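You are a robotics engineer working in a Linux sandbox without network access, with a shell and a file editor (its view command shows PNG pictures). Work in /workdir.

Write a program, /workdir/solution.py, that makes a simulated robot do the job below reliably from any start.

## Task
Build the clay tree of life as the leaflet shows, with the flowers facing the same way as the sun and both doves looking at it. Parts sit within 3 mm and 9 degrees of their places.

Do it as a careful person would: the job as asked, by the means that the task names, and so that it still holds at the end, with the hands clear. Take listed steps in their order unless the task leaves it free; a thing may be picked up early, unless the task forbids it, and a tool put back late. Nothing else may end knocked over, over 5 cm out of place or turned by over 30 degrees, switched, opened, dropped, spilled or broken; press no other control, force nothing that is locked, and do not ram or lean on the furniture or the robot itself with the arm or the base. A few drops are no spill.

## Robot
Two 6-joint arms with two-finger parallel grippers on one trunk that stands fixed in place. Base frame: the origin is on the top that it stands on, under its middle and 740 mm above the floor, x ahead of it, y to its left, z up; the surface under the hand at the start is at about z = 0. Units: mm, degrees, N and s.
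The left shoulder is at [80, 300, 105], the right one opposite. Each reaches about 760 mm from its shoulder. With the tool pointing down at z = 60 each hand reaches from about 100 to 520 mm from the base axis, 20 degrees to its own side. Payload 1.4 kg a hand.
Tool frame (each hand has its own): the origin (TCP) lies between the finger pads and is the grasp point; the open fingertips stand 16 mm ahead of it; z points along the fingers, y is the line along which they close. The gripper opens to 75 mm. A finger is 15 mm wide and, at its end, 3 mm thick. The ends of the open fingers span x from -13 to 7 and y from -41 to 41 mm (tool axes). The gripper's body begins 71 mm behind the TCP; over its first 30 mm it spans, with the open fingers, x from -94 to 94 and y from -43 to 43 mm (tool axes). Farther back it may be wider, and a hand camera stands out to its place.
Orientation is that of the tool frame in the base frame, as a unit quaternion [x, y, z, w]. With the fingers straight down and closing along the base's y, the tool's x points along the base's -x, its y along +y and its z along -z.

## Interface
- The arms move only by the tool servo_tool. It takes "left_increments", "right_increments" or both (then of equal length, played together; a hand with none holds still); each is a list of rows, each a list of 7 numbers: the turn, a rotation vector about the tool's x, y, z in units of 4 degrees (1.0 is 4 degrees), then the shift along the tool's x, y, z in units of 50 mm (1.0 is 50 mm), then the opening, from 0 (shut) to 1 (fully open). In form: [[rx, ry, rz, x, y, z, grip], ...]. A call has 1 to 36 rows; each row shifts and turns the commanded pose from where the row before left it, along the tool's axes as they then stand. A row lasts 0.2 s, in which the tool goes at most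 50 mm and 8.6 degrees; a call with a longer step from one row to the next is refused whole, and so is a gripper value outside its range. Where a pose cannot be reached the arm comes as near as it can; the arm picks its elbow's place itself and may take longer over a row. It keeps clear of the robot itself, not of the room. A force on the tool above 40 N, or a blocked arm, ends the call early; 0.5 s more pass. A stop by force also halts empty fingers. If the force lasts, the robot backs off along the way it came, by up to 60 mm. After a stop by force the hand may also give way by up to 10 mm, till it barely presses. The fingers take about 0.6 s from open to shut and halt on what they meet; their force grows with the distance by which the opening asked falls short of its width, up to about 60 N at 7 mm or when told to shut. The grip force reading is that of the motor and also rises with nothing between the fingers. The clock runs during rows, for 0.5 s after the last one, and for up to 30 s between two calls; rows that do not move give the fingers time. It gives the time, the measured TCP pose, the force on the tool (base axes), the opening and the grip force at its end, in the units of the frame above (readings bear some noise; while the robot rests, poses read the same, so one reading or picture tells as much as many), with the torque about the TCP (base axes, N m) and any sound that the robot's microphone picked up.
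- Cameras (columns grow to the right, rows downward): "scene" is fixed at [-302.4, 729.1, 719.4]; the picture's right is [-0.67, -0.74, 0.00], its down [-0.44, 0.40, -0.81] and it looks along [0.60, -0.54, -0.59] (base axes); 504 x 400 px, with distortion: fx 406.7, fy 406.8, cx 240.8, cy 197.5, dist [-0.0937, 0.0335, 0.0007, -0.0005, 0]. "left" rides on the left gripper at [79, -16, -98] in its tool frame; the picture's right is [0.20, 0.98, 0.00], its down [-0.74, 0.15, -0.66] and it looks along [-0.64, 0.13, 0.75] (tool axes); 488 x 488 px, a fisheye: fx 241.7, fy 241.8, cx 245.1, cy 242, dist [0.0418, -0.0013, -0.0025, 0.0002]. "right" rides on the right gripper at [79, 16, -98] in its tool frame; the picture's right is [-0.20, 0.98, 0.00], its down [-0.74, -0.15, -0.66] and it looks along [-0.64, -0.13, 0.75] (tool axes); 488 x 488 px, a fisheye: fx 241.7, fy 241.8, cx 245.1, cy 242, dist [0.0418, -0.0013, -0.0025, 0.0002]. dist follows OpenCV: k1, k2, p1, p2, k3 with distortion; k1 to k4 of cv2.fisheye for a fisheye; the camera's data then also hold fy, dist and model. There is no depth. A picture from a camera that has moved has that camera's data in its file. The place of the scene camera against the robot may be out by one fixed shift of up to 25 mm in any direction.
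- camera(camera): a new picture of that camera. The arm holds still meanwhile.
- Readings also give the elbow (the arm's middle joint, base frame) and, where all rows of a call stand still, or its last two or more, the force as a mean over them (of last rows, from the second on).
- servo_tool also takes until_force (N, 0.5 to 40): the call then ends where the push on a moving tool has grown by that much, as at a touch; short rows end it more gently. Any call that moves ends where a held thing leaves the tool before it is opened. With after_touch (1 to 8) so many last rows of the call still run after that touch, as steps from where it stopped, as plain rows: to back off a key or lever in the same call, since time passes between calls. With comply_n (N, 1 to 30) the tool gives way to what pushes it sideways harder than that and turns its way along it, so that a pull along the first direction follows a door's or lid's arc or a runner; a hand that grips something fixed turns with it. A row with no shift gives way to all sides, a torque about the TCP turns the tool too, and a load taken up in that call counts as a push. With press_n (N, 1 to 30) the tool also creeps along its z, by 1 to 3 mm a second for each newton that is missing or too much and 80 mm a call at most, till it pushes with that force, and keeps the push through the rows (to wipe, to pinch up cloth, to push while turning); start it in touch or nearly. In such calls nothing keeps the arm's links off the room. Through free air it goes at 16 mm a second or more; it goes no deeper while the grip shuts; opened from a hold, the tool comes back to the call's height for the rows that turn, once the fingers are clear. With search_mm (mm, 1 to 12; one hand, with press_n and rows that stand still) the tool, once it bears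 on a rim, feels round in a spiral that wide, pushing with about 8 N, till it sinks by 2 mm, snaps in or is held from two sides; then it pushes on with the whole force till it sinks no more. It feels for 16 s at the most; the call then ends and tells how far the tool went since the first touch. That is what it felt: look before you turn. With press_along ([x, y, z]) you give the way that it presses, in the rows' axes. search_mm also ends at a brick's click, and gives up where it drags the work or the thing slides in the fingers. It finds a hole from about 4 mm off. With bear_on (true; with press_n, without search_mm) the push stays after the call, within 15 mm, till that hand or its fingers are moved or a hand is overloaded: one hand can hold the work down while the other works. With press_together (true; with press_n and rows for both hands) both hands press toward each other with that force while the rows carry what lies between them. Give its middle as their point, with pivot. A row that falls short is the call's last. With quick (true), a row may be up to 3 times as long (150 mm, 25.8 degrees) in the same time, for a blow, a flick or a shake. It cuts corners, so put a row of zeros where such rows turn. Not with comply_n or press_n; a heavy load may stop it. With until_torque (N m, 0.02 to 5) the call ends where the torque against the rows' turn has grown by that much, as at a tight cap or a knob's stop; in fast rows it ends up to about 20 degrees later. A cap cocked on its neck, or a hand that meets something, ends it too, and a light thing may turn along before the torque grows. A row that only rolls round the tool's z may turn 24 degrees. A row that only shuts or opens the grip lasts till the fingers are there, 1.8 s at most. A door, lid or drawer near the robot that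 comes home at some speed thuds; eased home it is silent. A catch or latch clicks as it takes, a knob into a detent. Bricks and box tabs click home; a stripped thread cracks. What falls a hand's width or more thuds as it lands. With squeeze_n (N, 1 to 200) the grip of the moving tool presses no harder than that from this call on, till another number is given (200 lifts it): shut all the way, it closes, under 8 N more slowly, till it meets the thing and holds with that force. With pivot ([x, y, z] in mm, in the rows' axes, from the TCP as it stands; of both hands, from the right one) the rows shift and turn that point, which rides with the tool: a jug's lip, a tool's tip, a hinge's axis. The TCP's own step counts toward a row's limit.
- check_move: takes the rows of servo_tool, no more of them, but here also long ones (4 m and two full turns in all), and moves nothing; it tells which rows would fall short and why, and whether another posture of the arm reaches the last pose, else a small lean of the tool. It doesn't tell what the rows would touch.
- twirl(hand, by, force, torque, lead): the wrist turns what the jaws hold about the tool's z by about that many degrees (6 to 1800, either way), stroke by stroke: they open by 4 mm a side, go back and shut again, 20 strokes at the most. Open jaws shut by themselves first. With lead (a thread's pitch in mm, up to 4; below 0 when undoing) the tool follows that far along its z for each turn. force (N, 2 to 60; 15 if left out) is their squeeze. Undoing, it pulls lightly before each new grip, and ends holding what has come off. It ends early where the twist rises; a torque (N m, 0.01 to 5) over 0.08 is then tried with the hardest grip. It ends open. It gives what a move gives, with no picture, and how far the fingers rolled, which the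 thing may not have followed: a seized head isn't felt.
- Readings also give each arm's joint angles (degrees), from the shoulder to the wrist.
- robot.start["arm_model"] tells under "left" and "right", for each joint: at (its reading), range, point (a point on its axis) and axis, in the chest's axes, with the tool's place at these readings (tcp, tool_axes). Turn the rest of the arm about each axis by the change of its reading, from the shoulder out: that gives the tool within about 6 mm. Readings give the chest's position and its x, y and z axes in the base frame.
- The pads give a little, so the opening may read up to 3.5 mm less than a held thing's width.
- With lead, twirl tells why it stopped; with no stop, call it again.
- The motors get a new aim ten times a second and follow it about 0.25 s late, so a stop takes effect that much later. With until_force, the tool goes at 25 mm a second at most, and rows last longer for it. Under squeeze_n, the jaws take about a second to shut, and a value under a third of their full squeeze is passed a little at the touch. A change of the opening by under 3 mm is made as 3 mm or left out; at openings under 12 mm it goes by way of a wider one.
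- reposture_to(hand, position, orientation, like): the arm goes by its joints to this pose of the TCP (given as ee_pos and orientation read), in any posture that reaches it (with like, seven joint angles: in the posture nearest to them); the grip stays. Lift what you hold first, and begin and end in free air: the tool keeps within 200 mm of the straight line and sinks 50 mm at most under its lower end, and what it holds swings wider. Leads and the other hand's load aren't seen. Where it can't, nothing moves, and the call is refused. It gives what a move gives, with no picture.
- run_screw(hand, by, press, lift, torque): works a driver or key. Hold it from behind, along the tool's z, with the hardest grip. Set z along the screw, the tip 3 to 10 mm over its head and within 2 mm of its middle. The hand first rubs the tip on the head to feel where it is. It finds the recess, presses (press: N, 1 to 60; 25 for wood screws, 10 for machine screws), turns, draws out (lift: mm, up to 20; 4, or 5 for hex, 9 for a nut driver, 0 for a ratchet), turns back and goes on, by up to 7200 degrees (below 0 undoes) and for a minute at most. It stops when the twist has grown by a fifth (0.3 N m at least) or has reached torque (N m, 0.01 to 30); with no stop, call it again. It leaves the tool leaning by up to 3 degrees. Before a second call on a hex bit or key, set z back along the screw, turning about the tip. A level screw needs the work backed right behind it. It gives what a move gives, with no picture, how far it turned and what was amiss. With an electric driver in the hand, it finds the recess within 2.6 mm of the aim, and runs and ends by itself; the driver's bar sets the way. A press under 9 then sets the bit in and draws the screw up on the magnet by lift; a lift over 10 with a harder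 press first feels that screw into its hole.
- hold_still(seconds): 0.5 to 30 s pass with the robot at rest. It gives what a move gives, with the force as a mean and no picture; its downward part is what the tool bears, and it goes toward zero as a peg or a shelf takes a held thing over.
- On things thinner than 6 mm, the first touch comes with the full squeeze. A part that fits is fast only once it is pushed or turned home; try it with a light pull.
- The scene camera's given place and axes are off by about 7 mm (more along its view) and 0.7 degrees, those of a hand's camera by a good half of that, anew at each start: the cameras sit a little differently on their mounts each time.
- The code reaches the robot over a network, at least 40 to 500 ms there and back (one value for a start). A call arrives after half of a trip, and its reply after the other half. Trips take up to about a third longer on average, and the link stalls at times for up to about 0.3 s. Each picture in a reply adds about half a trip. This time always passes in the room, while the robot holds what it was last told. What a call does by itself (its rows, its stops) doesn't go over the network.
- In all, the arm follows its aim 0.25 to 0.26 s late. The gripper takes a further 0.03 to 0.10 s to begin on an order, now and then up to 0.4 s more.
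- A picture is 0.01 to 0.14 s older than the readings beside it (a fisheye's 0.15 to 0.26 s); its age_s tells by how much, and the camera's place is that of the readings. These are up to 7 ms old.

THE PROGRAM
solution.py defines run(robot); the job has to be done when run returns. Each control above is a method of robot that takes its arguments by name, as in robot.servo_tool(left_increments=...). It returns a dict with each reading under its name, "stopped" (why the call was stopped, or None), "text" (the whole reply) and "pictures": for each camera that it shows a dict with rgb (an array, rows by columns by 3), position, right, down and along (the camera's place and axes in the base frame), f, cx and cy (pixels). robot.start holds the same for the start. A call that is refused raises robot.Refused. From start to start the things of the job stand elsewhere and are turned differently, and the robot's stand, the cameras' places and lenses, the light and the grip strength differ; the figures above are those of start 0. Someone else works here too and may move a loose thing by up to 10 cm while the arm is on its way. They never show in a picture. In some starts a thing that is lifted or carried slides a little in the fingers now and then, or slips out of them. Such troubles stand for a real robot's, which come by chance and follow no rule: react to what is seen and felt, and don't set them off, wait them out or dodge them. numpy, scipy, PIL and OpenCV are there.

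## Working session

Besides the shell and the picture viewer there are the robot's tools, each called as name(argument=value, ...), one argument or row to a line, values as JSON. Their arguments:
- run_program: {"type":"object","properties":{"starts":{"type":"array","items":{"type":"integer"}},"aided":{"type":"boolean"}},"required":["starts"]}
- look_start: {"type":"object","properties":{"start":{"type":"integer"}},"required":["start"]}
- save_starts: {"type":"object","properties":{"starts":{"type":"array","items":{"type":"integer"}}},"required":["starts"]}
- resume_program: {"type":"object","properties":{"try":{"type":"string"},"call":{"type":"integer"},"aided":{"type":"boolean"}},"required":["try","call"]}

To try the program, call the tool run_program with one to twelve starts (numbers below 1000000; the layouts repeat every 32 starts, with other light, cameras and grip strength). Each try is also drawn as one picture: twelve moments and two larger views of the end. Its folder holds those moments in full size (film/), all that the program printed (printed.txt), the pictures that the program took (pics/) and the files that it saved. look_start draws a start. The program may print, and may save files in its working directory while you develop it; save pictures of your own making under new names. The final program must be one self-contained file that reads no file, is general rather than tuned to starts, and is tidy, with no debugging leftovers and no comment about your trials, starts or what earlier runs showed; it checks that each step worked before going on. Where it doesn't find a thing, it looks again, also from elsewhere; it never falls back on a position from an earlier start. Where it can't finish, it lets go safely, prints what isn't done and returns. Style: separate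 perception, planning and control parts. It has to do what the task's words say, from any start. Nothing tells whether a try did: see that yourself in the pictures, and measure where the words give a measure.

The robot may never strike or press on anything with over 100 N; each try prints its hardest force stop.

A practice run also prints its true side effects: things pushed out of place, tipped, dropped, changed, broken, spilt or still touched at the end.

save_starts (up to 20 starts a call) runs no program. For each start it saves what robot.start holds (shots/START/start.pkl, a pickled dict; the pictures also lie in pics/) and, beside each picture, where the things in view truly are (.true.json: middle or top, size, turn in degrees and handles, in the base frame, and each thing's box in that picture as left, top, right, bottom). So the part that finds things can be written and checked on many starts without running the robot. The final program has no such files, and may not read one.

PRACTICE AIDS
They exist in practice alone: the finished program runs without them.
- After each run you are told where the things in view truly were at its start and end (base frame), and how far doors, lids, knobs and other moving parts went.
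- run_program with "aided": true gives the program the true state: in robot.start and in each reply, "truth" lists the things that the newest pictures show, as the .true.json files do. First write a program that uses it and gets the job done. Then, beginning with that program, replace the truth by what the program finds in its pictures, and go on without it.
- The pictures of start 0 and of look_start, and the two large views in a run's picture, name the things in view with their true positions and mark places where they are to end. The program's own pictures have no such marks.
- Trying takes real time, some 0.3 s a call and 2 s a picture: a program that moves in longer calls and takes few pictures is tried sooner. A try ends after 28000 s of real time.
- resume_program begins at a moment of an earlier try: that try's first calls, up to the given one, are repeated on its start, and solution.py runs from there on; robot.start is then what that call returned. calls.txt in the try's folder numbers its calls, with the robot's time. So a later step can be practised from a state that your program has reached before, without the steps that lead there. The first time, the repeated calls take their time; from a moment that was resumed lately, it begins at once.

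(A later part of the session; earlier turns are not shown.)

```bash
cd /workdir; ls; cat build.sh; wc -l src/*; cat src/f_control.py
```

```text
__pycache__
build.sh
kin0.py
lib0.py
pics
runs
shots
solution.py
src
start0
tmp
#!/bin/bash
# build.sh [STEPS|final|None] [RUN CALL]
cd /workdir
cat src/*.py > solution.py
if [ "$1" != final ]; then echo "STEPS = ${1:-None}" >> solution.py
python - "$2" "$3" >> solution.py <<'P'
import sys,pickle,zlib,base64
r,c=sys.argv[1:]
if r:
    print('RESUME =',repr(base64.b64encode(zlib.compress(pickle.dumps((pickle.load(open(f'runs/{r}/start.pkl','rb')),pickle.load(open(f'runs/{r}/state_{c}.pkl','rb')),int(c)))))))
else: print('RESUME = None')
P
cat tmp/hooks.py >> solution.py; fi
python -m py_compile solution.py && wc -l solution.py
   211 src/a_base.py
   195 src/b_shapes.py
   344 src/c_see.py
   502 src/d_belief.py
   303 src/e_plan.py
   490 src/f_control.py
  2045 total


# ======================================================================
# Control
# ======================================================================

class Trouble(Exception):
    """A step didn't go as meant."""


class Blocked(Trouble):
    """The arm could not get to a pose."""


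class Lost(Trouble):
    """A part has left the fingers or its place."""


def tool_reading(reply, side):
    return pose(reply[side + '_ee_pos'], Rotation.from_quat(reply[side + '_orientation']).as_matrix())


class Arm:
    """Moves one arm. `command` is the pose that it is told; soft joints let it fall behind on contact."""
    SQUEEZE = 45

    def __init__(self, robot, side, belief, planner):
        self.robot, self.side, self.belief, self.planner = robot, side, belief, planner
        self.opening = 75.0
        self._note(robot.start)
        self.command = self.reading

    def _note(self, reply):
        self.reading, self.width = tool_reading(reply, self.side), reply[self.side + '_grip_width']
        self.belief.read(self.side, self.reading)

    def play(self, poses, stride=20.0, rests=1, **options):
        """Commands a series of poses. Returns False if the arm was stopped on the way."""
        rows, grip = [], self.opening / 75
        for goal in poses:
            mm, degrees = gap_between(self.command, goal)
            for left in range(int(max(mm / stride, degrees / min(6, stride))) + 1, 0, -1):
                step = twist_between(self.command, goal) / left
                rows.append([*(np.degrees(step[3:]) / 4).tolist(), *(step[:3] / 50).tolist(), grip])
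                self.command = nudge(self.command, step)
        rows += [[0.0] * 6 + [grip]] * rests
        for first in range(0, len(rows), 36):
            reply = self.robot.servo_tool(**{self.side + '_increments': rows[first:first + 36]}, **options)
            self._note(reply)
            if reply['stopped'] or 'out of reach' in reply['text']:
                self.command = self.reading
                return False
        return True

    def steer(self, tool, stride=2.0, **options):
        """Commands a true pose, whether or not the tool can follow."""
        return self.play([self.belief.reading_for(self.side, tool)], stride, **options)

    def press(self, tool, point, newtons):
        """Commands a true pose together with a push straight down at a point of the tool."""
        reading = self.belief.reading_for(self.side, tool)
        return self.play([self.belief.arms[self.side].loaded(reading, point, np.array([0, 0, -newtons]))], 1.5)

    def reach(self, tool, within=2.0, stride=10.0, **options):
        """Goes straight to a true pose through free air."""
        for _ in range(4):
            self.command = self.reading
            if not self.steer(tool, stride, rests=2, **options):
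                raise Blocked('the arm was stopped')
            mm, degrees = gap_between(self.belief.pose(self.side), tool)
            if mm < within and degrees < within:
                return
        if mm > 6:
            raise Blocked('the arm fell short')

    def travel(self, tool):
        """Goes to a true pose round whatever is in the way."""
        route = self.planner.route(self.side, tool, max(self.width, self.opening))
        if route is None:
            raise Blocked('there is no clear way')
        self.command = self.reading
        if not self.play(route, 30, rests=2):
            raise Blocked('the arm was stopped')
        mm, degrees = gap_between(self.reading, route[-1])
        if mm > 25 or degrees > 10:
            raise Blocked('the arm fell short')

    def rise(self, height, stride=6.0):
        self.command = self.reading
        self.play([shift(z=height) @ self.reading], stride, rests=2)

    def open(self, width):
        self.opening = float(width)
        self.play([], rests=3)

    def shut(self):
        self.opening = 0.0
        self.play([], rests=7, squeeze_n=self.SQUEEZE)

    def park(self):
        rest = self.planner.rest(self.side)
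        if gap_between(self.belief.pose(self.side), rest)[0] > 30:
            self.travel(rest)


class Scout:
    """Takes pictures and moves the cameras to where they are needed."""

    def __init__(self, robot, arms, planner):
        self.robot, self.arms, self.planner, self.belief = robot, arms, planner, planner.belief
        self.eyes = Eyes(self.belief)
        for side, arm in arms.items():
            self.eyes.absorb(side, robot.start['pictures'][side], arm.width)

    def snap(self, arm, focus=()):
        data = self.robot.camera(camera=arm.side)['pictures'][arm.side]
        return self.eyes.absorb(arm.side, data, arm.width, focus)

    def look(self, arm, *focus):
        """Takes a picture and follows up parts that have been moved. Tells whether those in focus show."""
        for name in self.snap(arm, focus):
            if self.belief.parent[name] is None:
                self.eyes.find(name, self.belief.kind[name], self.belief.pose(name)[:2, 3], 130)
        return all(name in self.eyes.fits for name in focus)

    def tour(self, arm, poses):
        """Stops at those of the poses that the arm can get to."""
        for tool in poses:
            if self.planner.is_clear(arm.side, tool):
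                with suppress(Blocked):
                    arm.travel(tool)
                    yield

    def survey(self):
        """Sweeps the table until every part has been seen from two places."""
        for first, last in ((0, 4), (4, 6), (6, 8), (8, 10)):
            for side, arm in self.arms.items():
                if side in self.eyes.unsure_sides():
                    for other in self.arms.values():
                        if other is not arm:
                            other.park()
                    for _ in self.tour(arm, self.planner.lookouts(side)[first:last]):
                        self.snap(arm)
                        self.eyes.discover()
        self.eyes.keep_best()
        self.eyes.square_apples()
        if not self.belief.only('foot'):
            raise Trouble('the foot was not found')
        self.planner.note_table()

    def seek(self, arm, name):
        """Looks for a standing part from other places. Tells whether it was found."""
        kind, last = self.belief.kind[name], self.belief.pose(name)
        return any(self.look(arm, name) or self.eyes.find(name, kind, last[:2, 3], 200)
                   for _ in self.tour(arm, self.planner.viewpoints(arm.side, transform(last, kind.middle))[::3][:5]))

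    def inspect(self, arm):
        """Looks the tree over. Gives the parts that are missing from it."""
        foot = self.belief.only('foot')
        parts = self.belief.borne_by(foot)
        self.eyes.votes.update(dict.fromkeys(parts, 0))
        for _ in self.tour(arm, self.planner.viewpoints(arm.side, transform(self.belief.pose(foot), (0, 0, 120)))[::2][:3]):
            self.snap(arm)
        return [name for name in parts if self.eyes.votes[name] < -1]


class Carrier:
    """Takes one part with one arm and sets it into a place.

    A path is a function that gives the part's pose for a height of its tip above the first touch.
    """
    ROCKING = spread(0.2, (0.8, 0.8, 1))

    def __init__(self, arm, scout, plan):
        self.arm, self.scout, self.plan, self.belief, self.planner = arm, scout, plan, arm.belief, arm.planner
        self.name, self.kind, self.width = plan.name, self.belief.kind[plan.name], None

    def holding(self):
        return self.belief.held_by(self.arm.side) == self.name

    def pick(self):
        arm, name, grip = self.arm, self.name, self.plan.grip
        planned = self.belief.pose(name)
        arm.opening = opening_for(grip)
        arm.travel(shift(z=40) @ planned @ self.plan.hold)
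        for height in (20, 0, 0):
            seen = self.scout.look(arm, name)
            if not seen or max(gap_between(planned, self.belief.pose(name))) > 10:
                arm.rise(max(0, (planned @ self.plan.hold)[2, 3] + 40 - self.belief.pose(arm.side)[2, 3]))
                raise Lost(f'the {self.kind.name} was not where it had been')
            goal = shift(z=height) @ self.belief.pose(name) @ self.plan.hold
            if gap_between(self.belief.pose(arm.side), goal)[0] > 1.5:
                arm.reach(goal, 1.5 if height else 1.0, 5)
        arm.shut()
        if abs(arm.width + 1.5 - grip.width) > 4.5:
            arm.open(opening_for(grip))
            arm.rise(40)
            raise Trouble(f'the grip on the {self.kind.name} missed')
        self.scout.snap(arm)
        self.scout.eyes.memorise(name)
        self.belief.take(arm.side, name, grip)
        self.width = arm.width
        arm.rise(32, 4)
        self.watch()

    def watch(self):
        """Looks at the held part and at what is near it."""
        if self.arm.width < min(self.width - 5, 0.6 * self.width):
            self.belief.forget(self.name)
            self.arm.open(opening_for(self.plan.grip))
            raise Lost(f'the {self.kind.name} has slipped out')
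        self.scout.look(self.arm, self.name)

    def tool_for(self, part):
        return part @ inverse(self.belief.local[self.name])

    def height(self, path):
        """How far the part's tip is above where path(0) would have it."""
        tip = (0, 0, self.kind.tip)
        return (transform(self.belief.pose(self.name), tip) - transform(path(0), tip))[2]

    def approach(self, place, path, height):
        """Carries the part to its place, which may have been moved meanwhile."""
        holder, foot = self.belief.only(place.holder), self.belief.only('foot')
        for _ in range(4):
            planned = path(height)
            self.arm.travel(self.tool_for(planned))
            self.watch()
            if holder and not {holder, foot} & set(self.scout.eyes.fits):
                self.scout.seek(self.arm, foot)
            elif max(gap_between(planned, path(height))) < 10:
                return
        raise Trouble(f'the place for the {self.kind.name} was not found')

    def line_up(self, path, height, within):
        """Brings the part onto a path, which each picture refines."""
        for _ in range(3):
            self.arm.reach(self.tool_for(path(height)), within, 6)
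            self.watch()
            if gap_between(self.tool_for(path(height)), self.belief.pose(self.arm.side))[0] < within + 0.4:
                return

    def lower(self, path, heights, give):
        """Lowers the part along a path. Tells whether it came to bear on something.

        The first height lies in free air, where the step takes up the joints' friction.
        """
        arm = self.arm
        arm.command = arm.reading
        arm.steer(self.tool_for(path(heights[0])))
        arm.command = arm.reading
        for height in heights[1:]:
            arm.steer(self.tool_for(path(height)), 2.5)
            if self.height(path) > height + give:
                return True
        return False

    def bear(self, path, newtons):
        """Pushes the part down along a path from where it is. Gives the way that it went."""
        height = self.height(path)
        tip = transform(self.belief.local[self.name], (0, 0, self.kind.tip))
        self.arm.press(self.tool_for(path(height)), tip, newtons)
        return height - self.height(path)

    def withdraw(self, path, height):
        self.arm.steer(self.tool_for(path(height)), 4)

    def watch_touching(self, place):
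        """Looks while the part bears on its holder, which rocks a little under it."""
        self.rock(place)
        self.watch()

    def rock(self, place):
        if place.holder:
            holder = self.belief.only(place.holder)
            self.belief.loosen(holder, self.ROCKING if self.belief.parent[holder] else spread((0.5, 0.5, 0.1), (0.1, 0.1, 0.5)))

    def sight_line(self, place):
        """The part's origin and the camera's ray to it, in the frame of its seat."""
        to_seat = inverse(self.planner.seat(place))
        origin, eye = ((to_seat @ self.belief.pose(name))[:3, 3] for name in (self.name, self.arm.side + ' camera'))
        return origin, unit(origin - eye)

    def push_home(self, place, path):
        """Pushes until the part sinks no more, eases off and looks. Gives the way that is left to its seat.

        The way is taken where the line of sight meets the seat's axis; it is endless if the part met nothing.
        """
        newtons, bottom = 4, -place.depth
        while newtons < 9:
            if self.height(path) < bottom - 8:
                return np.inf
            if self.bear(path, newtons) < 0.6:
                newtons += 2 if self.height(path) > bottom else 4
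        self.bear(path, 0.5)
        self.watch_touching(place)
        origin, ray = self.sight_line(place)
        self.rock(place)
        x, y, left = origin - ray * (origin[:2] @ ray[:2]) / (ray[:2] @ ray[:2])
        return left if np.hypot(x, y) < 4 and left > -5 else np.inf

    def feel_rim(self, place, spin, sign):
        """Rests the tip beside its hole, which tells how far it is from the camera."""
        ray = self.sight_line(place)[1]
        beside = 4.5 * sign * unit([-ray[1], ray[0]])
        path = partial(self.planner.poised, place, spin, offset=beside)
        self.line_up(path, 8, 1.2)
        if self.lower(path, np.arange(5, -10, -1.5), 1.5):
            self.bear(path, 2)
            along = np.r_[2.5 * unit(transform(inverse(self.belief.pose(self.name)),
                                               self.belief.pose(self.arm.side + ' camera')[:3, 3])), 0, 0, 0]
            self.belief.loosen(self.name, np.outer(along, along) + spread((0, 0, 2), 0))
            self.watch_touching(place)
            self.belief.touch(self.name, self.belief.only(place.holder), place.local[2, 3] + self.kind.tip + place.depth)
            self.rock(place)
        self.withdraw(path, 7)

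    def dip(self, place, spin, corner):
        """Lowers the leaning peg, so that one corner dips into the hole and is drawn to the hole's corner."""
        def path(aside=-OFFSET, tilt=TILT):
            return partial(self.planner.poised, place, spin, offset=aside * corner, tilt=tilt * corner)

        self.line_up(path(), 5.5, 1.2)
        if self.lower(path(), (2.5, 0, -1.2, -2.4, -3.6, -4.8), 1.2):
            self.bear(path(), 3)
            caught, sank, aside = max(self.height(path()) - 2.5, -4.5), 0, -OFFSET
            while self.height(path()) > caught and aside < 10:
                aside += 2.5 * (sank < 0.6)
                sank = self.bear(path(aside), 3)
            self.bear(path(aside / 2, TILT / 2), 3)
        self.bear(path(0, 0), 2)

    def plug(self, place, spin):
        """Sets a peg into its hole, so deep that it can be let go. Gives the way that is left."""
        upright = partial(self.planner.poised, place, spin)
        corners = self.planner.corners(self.arm.side, place, spin, self.arm.width)
        self.approach(place, partial(upright, offset=-OFFSET * corners[0], tilt=TILT * corners[0]), 25)
        for attempt in range(6):
            with suppress(Blocked):
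                if attempt or self.belief.tip_doubt(self.name) > 1.8:
                    self.feel_rim(place, spin, (-1) ** attempt)
                self.dip(place, spin, corners[attempt % len(corners)])
                left = self.push_home(place, upright)
                if left < min(4 + attempt, 7):
                    return left
            self.withdraw(upright, 7)
        raise Trouble(f'the {self.kind.name} would not go in')

    def thread(self, place, spin):
        """Slides the part down the post. Gives the way that is left."""
        centred = partial(self.planner.poised, place, spin)
        self.approach(place, centred, 12)
        for attempt in range(16):
            spiral = min(0.9 * np.sqrt(attempt // 2), 2.4) * np.array([np.cos(2.4 * attempt), np.sin(2.4 * attempt)])
            aimed = partial(centred, offset=spiral)
            self.line_up(aimed, 5, 0.8)
            if not self.lower(aimed, (2, -1, -3, -5, -8), 2.0) or self.bear(aimed, 3) + self.bear(aimed, 3) > 3:
                break
            self.withdraw(aimed, 6)
        else:
            raise Trouble(f'the {self.kind.name} would not go onto the post')
        for _ in range(5):
            while self.height(centred) > 5 - place.depth:
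                self.watch()
                height = self.height(centred)
                if self.lower(centred, np.linspace(height - 1.5, max(height - 48, 2 - place.depth), 6), 3.0):
                    break
            left = self.push_home(place, centred)
            if left < 4:
                return left
            self.withdraw(centred, self.height(centred) + 4)
        self.withdraw(centred, 12)
        raise Trouble(f'the {self.kind.name} sticks on the post')

    def release(self, place, spin, left):
        """Lets the part go and lifts the hand off it. Tells whether it sits right."""
        arm, local = self.arm, place.local @ turn(z=0 if self.kind.period else spin)
        arm.open(opening_for(self.plan.grip))
        self.belief.put(self.name, None, self.belief.only(place.holder), local,
                        spread((0.4, 0.4, max(0.6, left)), (1, 1, 2)))
        arm.rise(30, 5)
        if not (self.scout.look(arm, self.name) or self.find_again()):
            self.belief.forget(self.name)
            raise Lost(f'the {self.kind.name} did not stay in its place')
        mm, degrees = gap_between(local, self.belief.local[self.name])
        return mm < 2.5 and degrees < 7

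    def find_again(self):
        """Looks at the part that has been let go from farther off, allowing for more play."""
        self.belief.loosen(self.name, self.belief.jolt(self.name))
        middle = transform(self.belief.pose(self.name), self.kind.middle)
        return any(self.scout.look(self.arm, self.name)
                   for _ in self.scout.tour(self.arm, self.planner.viewpoints(self.arm.side, middle)[::2][:3]))

    def set_in(self, place):
        """Sets the held part into its place; one that doesn't sit right is taken out and set in anew."""
        for spin in (self.plan.spin, 0, 0):
            if not self.holding():
                self.pick()
            left = (self.plug if self.kind.stem else self.thread)(place, spin)
            if self.release(place, spin, left):
                return True
        return False

    def put_back(self, place):
        """Returns the held part to its board."""
        path = partial(self.planner.poised, place, 0)
        with suppress(Trouble):
            self.withdraw(lambda height: shift(z=height) @ self.belief.pose(self.name), 20)
            if self.kind.stem:
                self.plug(place, 0)
        if self.holding():
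            with suppress(Trouble):
                if self.height(path) > 0:
                    self.approach(place, path, 12)
                    self.lower(path, np.arange(8, -8, -2), 2.0)
            self.arm.open(opening_for(self.plan.grip))
            self.belief.put(self.name, None, None, place.local, spread((1.5, 1.5, 0.4), (0.4, 0.4, 2)))
            self.arm.rise(40, 5)


class Builder:
    """Carries out the leaflet's steps."""

    def __init__(self, robot):
        self.robot, start, sides = robot, robot.start, ('left', 'right')
        self.belief = Belief({side: Kinematics(start, side) for side in sides},
                             {side: inverse(tool_reading(start, side)) @ camera_pose(start['pictures'][side])
                              for side in sides})
        self.planner = Planner(self.belief)
        self.arms = {side: Arm(robot, side, self.belief, self.planner) for side in sides}
        self.scout = Scout(robot, self.arms, self.planner)
        self.busy = self.arms['right']

    def fill(self, place):
        """Fetches a part and sets it into its place, by another grip if one fails."""
        kind, trouble = KINDS[place.kind], None
        for _ in range(6):
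            plan = self.planner.choose(place, self.belief.laid_out(kind))
            if plan is None:
                trouble = trouble or Trouble(f'no {kind.name} can be brought to its place')
                break
            self.busy = self.arms[plan.side]
            for arm in self.arms.values():
                if arm is not self.busy:
                    arm.park()
            carrier, origin = Carrier(self.busy, self.scout, plan), self.belief.pose(plan.name)
            try:
                carrier.pick()
                if not carrier.set_in(place):
                    print(f'The {kind.name} does not sit quite right.')
                return
            except Trouble as caught:
                trouble = caught
                self.recover(carrier, place, origin, trouble)
                if plan.name in self.belief.borne_by(self.belief.only('foot')):
                    break
        raise trouble

    def recover(self, carrier, place, origin, trouble):
        """Frees the hand and makes ready for another go."""
        plan = carrier.plan
        if carrier.holding():
            self.planner.shun(plan.side, self.planner.seat(place) @ turn(z=plan.spin) @ plan.hold)
            carrier.put_back(home(carrier.kind, origin))
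        elif isinstance(trouble, Lost):
            self.scout.eyes.doubt('left' if origin[1, 3] > 0 else 'right')
            self.scout.survey()
        else:
            self.planner.shun(plan.side, origin @ plan.hold)

    def build(self):
        todo = leaflet()
        try:
            self.scout.survey()
            while todo:
                self.fill(todo[0])
                del todo[0]
            missing = self.scout.inspect(self.busy)
            if missing:
                print('Not seen on the tree:', ', '.join(missing))
        except (Trouble, self.robot.Refused) as trouble:
            print(f'Stopped, since {trouble}. Not done:', ', '.join(place.kind for place in todo))
        for arm in self.arms.values():
            with suppress(Blocked):
                arm.park()


def run(robot):
    Builder(robot).build()
```

```bash
cd /workdir; cat tmp/hooks.py; cat src/a_base.py
```

```text
# ---- development hooks ----
import pickle, time, traceback, os
np.set_printoptions(precision=1, suppress=True, linewidth=200)
_LOG = open('log.txt', 'w', buffering=1)
_N = {'look': 0, 'call': 0, 'time': 0, 'place': None, 'b': None}
def say(*a, loud=False):
    print(_N['call'], *a, file=_LOG)
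    if loud: print(*a)
def _v(a, d=1): return ','.join(f'{x:.{d}f}' for x in a)
def _short(n): return ''.join(w[:2] for w in n.split())
def _overlay(eyes, sc=2):
    names, d = eyes.draw(eyes.belief); p = eyes.picture
    im = cv2.resize((255*(p.rgb[:, :, ::-1]/255)**0.8).astype(np.uint8), None, fx=sc, fy=sc, interpolation=cv2.INTER_CUBIC)
    for i, n in enumerate(names):
        c = d.contour(i, 2.5)
        for q in p.pixels(transform(d.local[i], c.points)): cv2.circle(im, tuple(np.int32(((q+.5)*sc-.5)*16)), 10, (0, 255, 0) if n in eyes.fits else (255, 0, 255), -1, cv2.LINE_AA, 4)
    return im[::-1, ::-1]
class _Robot:
    def __init__(s, r): s.r = r; s.start = r.start
    def __getattr__(s, k):
        f = getattr(s.r, k)
        def g(*a, **kw):
            out = f(*a, **kw); _N['call'] += 1; _N['time'] = out.get('time', _N['time']); _N['reply'] = out
            if out.get('stopped') or 'out of reach' in out['text'] or 'thud' in out['text'] or 'sound' in out['text']:
                say('REPLY', out.get('stopped'), [l for l in out['text'].split('\n') if not l.startswith(('left_', 'right_', 'time', 'chest'))])
            return out
        return g
def _state(b):
    if b is None: return None
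    return dict(belief={k: v for k, v in vars(b.belief).items() if k not in ('arms', 'kind', '_frames')}, kind={n: k.name for n, k in b.belief.kind.items()},
                imprints={n: vars(i) for n, i in _N['eyes'].imprints.items() if b.belief.parent[n] in b.arms}, eyes={k: v for k, v in vars(_N['eyes']).items() if k not in ('belief', 'picture', 'fits', 'imprints')}, planner={k: v for k, v in vars(b.planner).items() if k != 'belief'},
                arms={s: a.opening for s, a in b.arms.items()})
def _wrap(cls, name, before=None, after=None):
    f = getattr(cls, name)
    def g(self, *a, **k):
        if before: before(self, *a, **k)
        try: out = f(self, *a, **k)
        except Trouble as t:
            if not getattr(t, 'said', 0): say('TROUBLE in', name, t, loud=True); t.said = 1
            raise
        if after: after(self, out, *a, **k)
        return out
    setattr(cls, name, g)
def _pre_absorb(e, side, data, width, focus=()):
    _N['eyes'] = e; _N['look'] += 1; os.makedirs('looks', exist_ok=True)
    pickle.dump((_state(_N['b']), side, data, width, focus), open(f"looks/{_N['look']:03d}.pkl", 'wb')); _N['t0'] = time.process_time()
def _post_absorb(e, out, side, data, width, focus=()):
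    say('look', _N['look'], side[0], *(['absent', out] if out else []), ' '.join(f"{_short(n)}:{100*f.edges:.0f}/{100*f.paint:.0f}" for n, f in e.fits.items() if not focus or n in focus or (_N['place'] and e.belief.kind.get(n) is KINDS.get(_N['place'].holder))), _rel(side), _truth(e, focus))
    cv2.imwrite(f"looks/{_N['look']:03d}.jpg", _overlay(e))
def _truth(e, focus):
    things = (_N.get('reply') or {}).get('truth'); b = e.belief; out = []
    if isinstance(things, dict): things = things.get('things')
    if not things or not focus or not _N['place']: return ''
    for n in (focus[0], b.only(_N['place'].holder)):
        if n in b.kind:
            pts = b.kind[n].loose.points; c = transform(b.pose(n), (pts.min(0)+pts.max(0))/2)
            t = min(things, key=lambda t: np.linalg.norm(t.get('centre', [1e4]*3)-c)+50*(b.kind[n].name.split()[-1] not in t['name']))
            out.append(f"T[{_short(n)} {_v(t['centre']-c)} tilt {t['tilt']}/{lean(b.pose(n)):.1f} yaw {wrap(t['yaw']-heading(b.pose(n)), 90):.1f}]")
    return ' '.join(out)
def _rel(side):
    if _N['b'] is None: return ''
    b, place = _N['b'].belief, _N['place']; n = b.held_by(side)
    if not n or place is None: return ''
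    k = b.kind[n]; r = inverse(b.pose(b.only(place.holder)) @ place.local) @ b.pose(n); tip = transform(r, (0, 0, k.tip)) - (0, 0, k.tip + place.depth)
    if np.linalg.norm(tip[:2]) > 40: return f'inhand {_v(b.local[n][:3, 3])}'
    return f'tip {_v(tip)} lean {_v(np.degrees(r[:2, 2]))} yaw {wrap(heading(r), 90):.1f} inhand {_v(b.local[n][:3, 3])} sd {b.tip_doubt(n):.1f}'
def _post_play(arm, out, poses, *a, **k):
    r = _N['reply']; s = arm.side
    say('  ', s[0], *([] if 'tip' in _rel(s) and len(poses) == 1 else [len(poses), _v(arm.belief.pose(s)[:3, 3])]), 'lag', _v(arm.command[:3, 3]-arm.reading[:3, 3]), 'F', _v(r[s+'_ft_force'], 0), 'w', arm.width, _rel(s).split('inhand')[0])
def _post_choose(p, plan, *a, **k):
    if plan: h = plan.hold; say('PLAN', plan.name, plan.side, np.round(plan.grip.point), 'yaw %.0f pitch %.0f' % (np.degrees(np.arctan2(-h[0, 1], h[1, 1])), np.degrees(np.arcsin(-h[2, 0]))), 'spin', plan.spin, 'score %.2f' % plan.score)
def _pre_fill(b, place):
    _N['place'] = place; say('FILL', place.kind, place.local[:3, 3], 'time', _N['time'])
    pickle.dump((_state(b), _N['steps'].index(place.local.tobytes()+place.kind.encode())), open(f"state_{_N['call']}.pkl", 'wb'))
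def _post_survey(b, out):
    for n in b.belief.kind: say(n, b.belief.pose(n)[:3, 3], round(heading(b.belief.pose(n))), b.eyes.votes[n], *['on'] * (b.belief.parent[n] is not None))
def _post_release(c, out, place, spin, left):
    t = twist_between(place.local, c.belief.local[c.name]); say('PLACED', c.name, t[:3], np.degrees(t[3:]), 'holder', np.degrees(rotvec(c.belief.local[c.belief.only(place.holder)])), '' if out else 'BAD', loud=not out)
_wrap(Eyes, 'absorb', _pre_absorb, _post_absorb)
_wrap(Eyes, 'find', None, lambda e, out, name, *a: out and say('found', name, e.belief.pose(name)[:3, 3], round(heading(e.belief.pose(name))), '%.2f %.2f' % e.fits[name][3:]))
_wrap(Eyes, '_commit', lambda e, trial, seen, jolted: jolted and say('NOTE jolt', _N.get('cmp'), *[n+' '+_v(twist_between(e.belief.local[n], trial.local[n])*[1, 1, 1, 57, 57, 57]) for n in jolted]))
_wrap(Belief, 'forget', lambda b, name: say('forget', name))
_wrap(Arm, 'play', None, _post_play)
_wrap(Planner, 'choose', None, _post_choose)
_wrap(Builder, 'fill', _pre_fill)
_wrap(Imprint, 'compare', None, lambda s, out, p: _N.update(cmp=f'{out[0]} {out[1]:.2f}'))
_wrap(Belief, 'touch', lambda b, n, *a: say('NOTE touch', _rel(b.parent[n])), lambda b, out, n, *a: say('touched', _rel(b.parent[n])))
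_wrap(Scout, 'survey', lambda s: say('survey'), _post_survey)
_wrap(Scout, 'inspect', lambda s, a: say('inspect'), lambda s, out, a: say('inspected', {_short(n): s.eyes.votes[n] for n in s.belief.kind}))
_wrap(Carrier, 'release', lambda *a: say('release'), _post_release)
_wrap(Carrier, 'push_home', lambda *a: say('push_home'), lambda c, out, place, path: say('LEFT %.1f' % out, 'origin', _v(c.sight_line(place)[0])))
_wrap(Carrier, 'put_back', lambda c, place: (say('NOTE put_back', loud=True), _N.update(keep=_N['place'], place=place)), lambda *a: _N.update(place=_N['keep']))
for _m in ('pick', 'plug', 'thread', 'line_up', 'lower', 'dip', 'feel_rim', 'find_again', 'approach', 'watch'): _wrap(Carrier, _m, lambda *a, _m=_m, **k: _m != 'watch' and say(_m))
_wrap(Scout, 'seek', lambda *a: say('NOTE seek'))
_wrap(Arm, 'travel'); _wrap(Arm, 'reach')
def run(robot):
    t0 = time.time(); rb = _Robot(robot); steps = STEPS
    _N['look'] = 0; _N['steps'] = [p.local.tobytes()+p.kind.encode() for p in leaflet()]
    if RESUME:
        import base64, zlib
        first, (state, step), _N['call'] = pickle.loads(zlib.decompress(base64.b64decode(RESUME)))
        now = rb.start; rb.start = first
    b = _N['b'] = Builder(rb)
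    pickle.dump(rb.start, open('start.pkl', 'wb'))
    if RESUME:
        vars(b.belief).update(state['belief']); b.belief.kind = {n: KINDS[k] for n, k in state['kind'].items()}; b.belief._frames = {}
        vars(b.scout.eyes).update(state['eyes']); vars(b.planner).update(state['planner'])
        for s, a in b.arms.items(): a.opening = state['arms'][s]; a.reading = a.command = b.belief.readings[s]; a.width = now.get(s+'_grip_width', a.opening)
        b.scout.survey = lambda: delattr(b.scout, 'survey'); steps = steps or range(step, len(_N['steps']))
    if steps is not None:
        all_steps = leaflet(); globals()['leaflet'] = lambda: [all_steps[k] for k in steps]
    try: b.build()
    except Exception: say(traceback.format_exc(), loud=True)
    print('calls', _N['call'], 'looks', _N['look'], 'real %.0f' % (time.time()-t0), 'cpu %.0f' % time.process_time())
"""Builds the clay tree of life with two arms.

Parts of the program:
  geometry    poses and the shapes of the parts and of the gripper
  perception  fits those shapes to the pictures of the hand cameras
  planning    arm kinematics, clearances, grips, viewpoints and paths
  control     arm motion, picking, inserting and the leaflet's steps

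Poses are 4 x 4 matrices in mm. A part's own frame has z up, its origin under
its hub or collar, and its faces toward x and -x.
"""
import copy
from collections import namedtuple
from contextlib import suppress
from functools import lru_cache, partial
from itertools import product, takewhile

import cv2
import numpy as np
from scipy.spatial import cKDTree
from scipy.spatial.transform import Rotation


# ======================================================================
# Geometry
# ======================================================================

def rotation(vector):
    return cv2.Rodrigues(np.asarray(vector, float))[0]


def rotvec(matrix):
    return Rotation.from_matrix(matrix[:3, :3]).as_rotvec()


def pose(position=(0, 0, 0), axes=None):
    out = np.eye(4)
    out[:3, 3] = position
    if axes is not None:
        out[:3, :3] = axes
    return out


def shift(x=0.0, y=0.0, z=0.0):
    return pose((x, y, z))


def turn(x=0.0, y=0.0, z=0.0):
    """A turn given as a rotation vector in degrees."""
    return pose(axes=rotation(np.radians([x, y, z])))


def inverse(a):
    return pose(-a[:3, :3].T @ a[:3, 3], a[:3, :3].T)


def transform(a, points):
    return np.asarray(points) @ a[:3, :3].T + a[:3, 3]


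def nudge(a, twist):
    """Shifts (mm) and turns (radians) a pose along its own axes."""
    return a @ pose(twist[:3], rotation(twist[3:]))


def twist_between(a, b):
    step = inverse(a) @ b
    return np.r_[step[:3, 3], rotvec(step)]


def gap_between(a, b):
    """Distance in mm and angle in degrees between two poses."""
    twist = twist_between(a, b)
    return np.linalg.norm(twist[:3]), np.degrees(np.linalg.norm(twist[3:]))


def blend(a, b, share):
    return nudge(a, share * twist_between(a, b))


def adjoint(a):
    """Carries a twist from a frame to the one in which that frame's pose is given."""
    out = np.kron(np.eye(2), a[:3, :3])
    out[:3, 3:] = np.cross(a[:3, 3], a[:3, :3].T).T
    return out


def spread(mm, degrees):
    """The covariance of a twist, from its deviations along and about the axes."""
    return np.diag(np.r_[np.broadcast_to(mm, 3), np.radians(np.broadcast_to(degrees, 3))] ** 2)


def heading(a):
    return np.degrees(np.arctan2(a[1, 0] - a[0, 1], a[0, 0] + a[1, 1]))


def lean(a):
    return np.degrees(np.arccos(np.clip(a[2, 2], -1, 1)))


def wrap(angle, period=360.0):
    return (angle + period / 2) % period - period / 2


def unit(vector):
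    vector = np.asarray(vector, float)
    return vector / (np.linalg.norm(vector, axis=-1, keepdims=True) + 1e-12)


def tool_down(yaw=0.0, pitch=0.0, roll=0.0):
    """Fingers down; pitch swings them away from the camera, roll to its left."""
    return turn(z=yaw) @ turn(x=roll) @ turn(y=-pitch) @ np.diag([-1.0, 1, -1, 1])


(WOOD, GREY, BLUE, GREEN, TEAL, PURPLE, ORANGE, YELLOW, PINK, RED, WHITE, WAX,
 CREAM, STEEL, HOLE, VAGUE) = range(16)


class Mesh:
    """Closed skins of quads, each skin stretched over a stack of rings."""

    def __init__(self, skins):
        points, quads, paint, edges, sides = [], [], [], [], []
        first_point = first_quad = 0
        for rings, colours in skins:
            rings = np.array(rings, float)
            count, size = rings.shape[:2]
            node = first_point + np.arange(count * size).reshape(count, size)
            face = first_quad + np.arange((count - 1) * size).reshape(count - 1, size)
            after = np.roll(node, -1, 1)
            corners = np.stack([node[:-1], after[:-1], after[1:], node[1:]], -1).reshape(-1, 4)
            flat = rings.reshape(-1, 3)
            local = flat[corners - first_point] - flat.mean(0)
            outward = np.cross(local[:, 2] - local[:, 0], local[:, 3] - local[:, 1])
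            if np.sum(outward * local.mean(1)) < 0:
                corners = corners[:, ::-1]
            points.append(flat)
            quads.append(corners)
            paint.append(np.repeat(np.broadcast_to(colours, count - 1), size))
            edges += [np.c_[node[:-1].ravel(), node[1:].ravel()],
                      np.c_[node[1:-1].ravel(), after[1:-1].ravel()]]
            sides += [np.c_[face.ravel(), np.roll(face, 1, 1).ravel()],
                      np.c_[face[:-1].ravel(), face[1:].ravel()]]
            first_point += count * size
            first_quad += (count - 1) * size
        self.points, self.quads = np.vstack(points), np.vstack(quads)
        self.paint = np.concatenate(paint)
        self.edges, self.sides = np.vstack(edges), np.vstack(sides)
        corners = self.points[self.quads]
        normals = np.cross(corners[:, 2] - corners[:, 0], corners[:, 3] - corners[:, 1])
        self.areas = np.linalg.norm(normals, axis=1) / 2
        self.normals, self.middles = unit(normals), corners.mean(1)
        one, two = self.sides.T
        self.marked = ((self.paint[one] != self.paint[two])
                       | (np.sum(self.normals[one] * self.normals[two], 1) < 0.5))

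    def sample(self, count, weights):
        """Random surface points and the quads that they lie on."""
        rng = np.random.default_rng(0)
        quads = rng.choice(len(self.quads), count, p=weights / weights.sum())
        a, b, c, d = self.points[self.quads[quads]].transpose(1, 0, 2)
        u, v = rng.random((2, count, 1))
        return (a + u * (b - a)) * (1 - v) + (d + u * (c - d)) * v, quads

    def cloud(self, spacing):
        """Points spread evenly over the surface."""
        points = np.vstack([self.points, self.sample(int(6 * self.areas.sum() / spacing ** 2), self.areas)[0]])
        return points[np.unique(np.round(points / spacing), axis=0, return_index=True)[1]]


def lathe(profile, colours, at=np.eye(4), size=24):
    """A skin about z from (radius, z) rings; a negative radius is a square's half width."""
    angle = np.linspace(0, 2 * np.pi, size, endpoint=False) + np.pi / 4
    circle = np.c_[np.cos(angle), np.sin(angle)]
    square = circle / np.abs(circle).max(1, keepdims=True)
    rings = [np.c_[circle * r if r >= 0 else square * -r, np.full(size, z)] for r, z in profile]
    return transform(at, rings), colours


def slab(outline, thickness, colour, bevel=0.8):
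    """A bevelled skin with a star-shaped (y, z) outline."""
    outline = np.asarray(outline, float)
    middle = outline.mean(0)
    inset = outline - bevel * unit(outline - middle)
    half = thickness / 2
    layers = [(-half, outline * 0 + middle), (-half, inset), (bevel - half, outline),
              (half - bevel, outline), (half, inset), (half, outline * 0 + middle)]
    return [np.c_[np.full(len(ring), x), ring] for x, ring in layers], colour


def branch(path, radius, colour, at):
    """A round skin along a path of (y, z) points."""
    path = np.c_[np.zeros(len(path)), path]
    across = np.cross(unit(np.gradient(path, axis=0)), [1.0, 0, 0])
    angle = np.linspace(0, 2 * np.pi, 12, endpoint=False)[:, None]
    rings = [p + radius * (np.cos(angle) * [1, 0, 0] + np.sin(angle) * a)
             for p, a in zip(path, across)]
    return transform(at, [rings[0] * 0 + path[0], *rings, rings[0] * 0 + path[-1]]), colour


def rosette(petals, reach, petal_radius, height, phase, size):
    """The outline of a ring of round petals."""
    angle = np.linspace(0, 2 * np.pi, size, endpoint=False)
    off = wrap(angle, 2 * np.pi / petals)
    radius = reach * np.cos(off) + np.sqrt(np.maximum(petal_radius ** 2 - (reach * np.sin(off)) ** 2, 0))
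    angle = angle + np.radians(phase)
    return np.c_[radius * np.sin(angle), height + radius * np.cos(angle)]


def spot(radius, colour, at):
    return lathe([(0, -0.4), (radius, -0.4), (radius, 0.15), (0, 0.15)], colour, at, 16)
```

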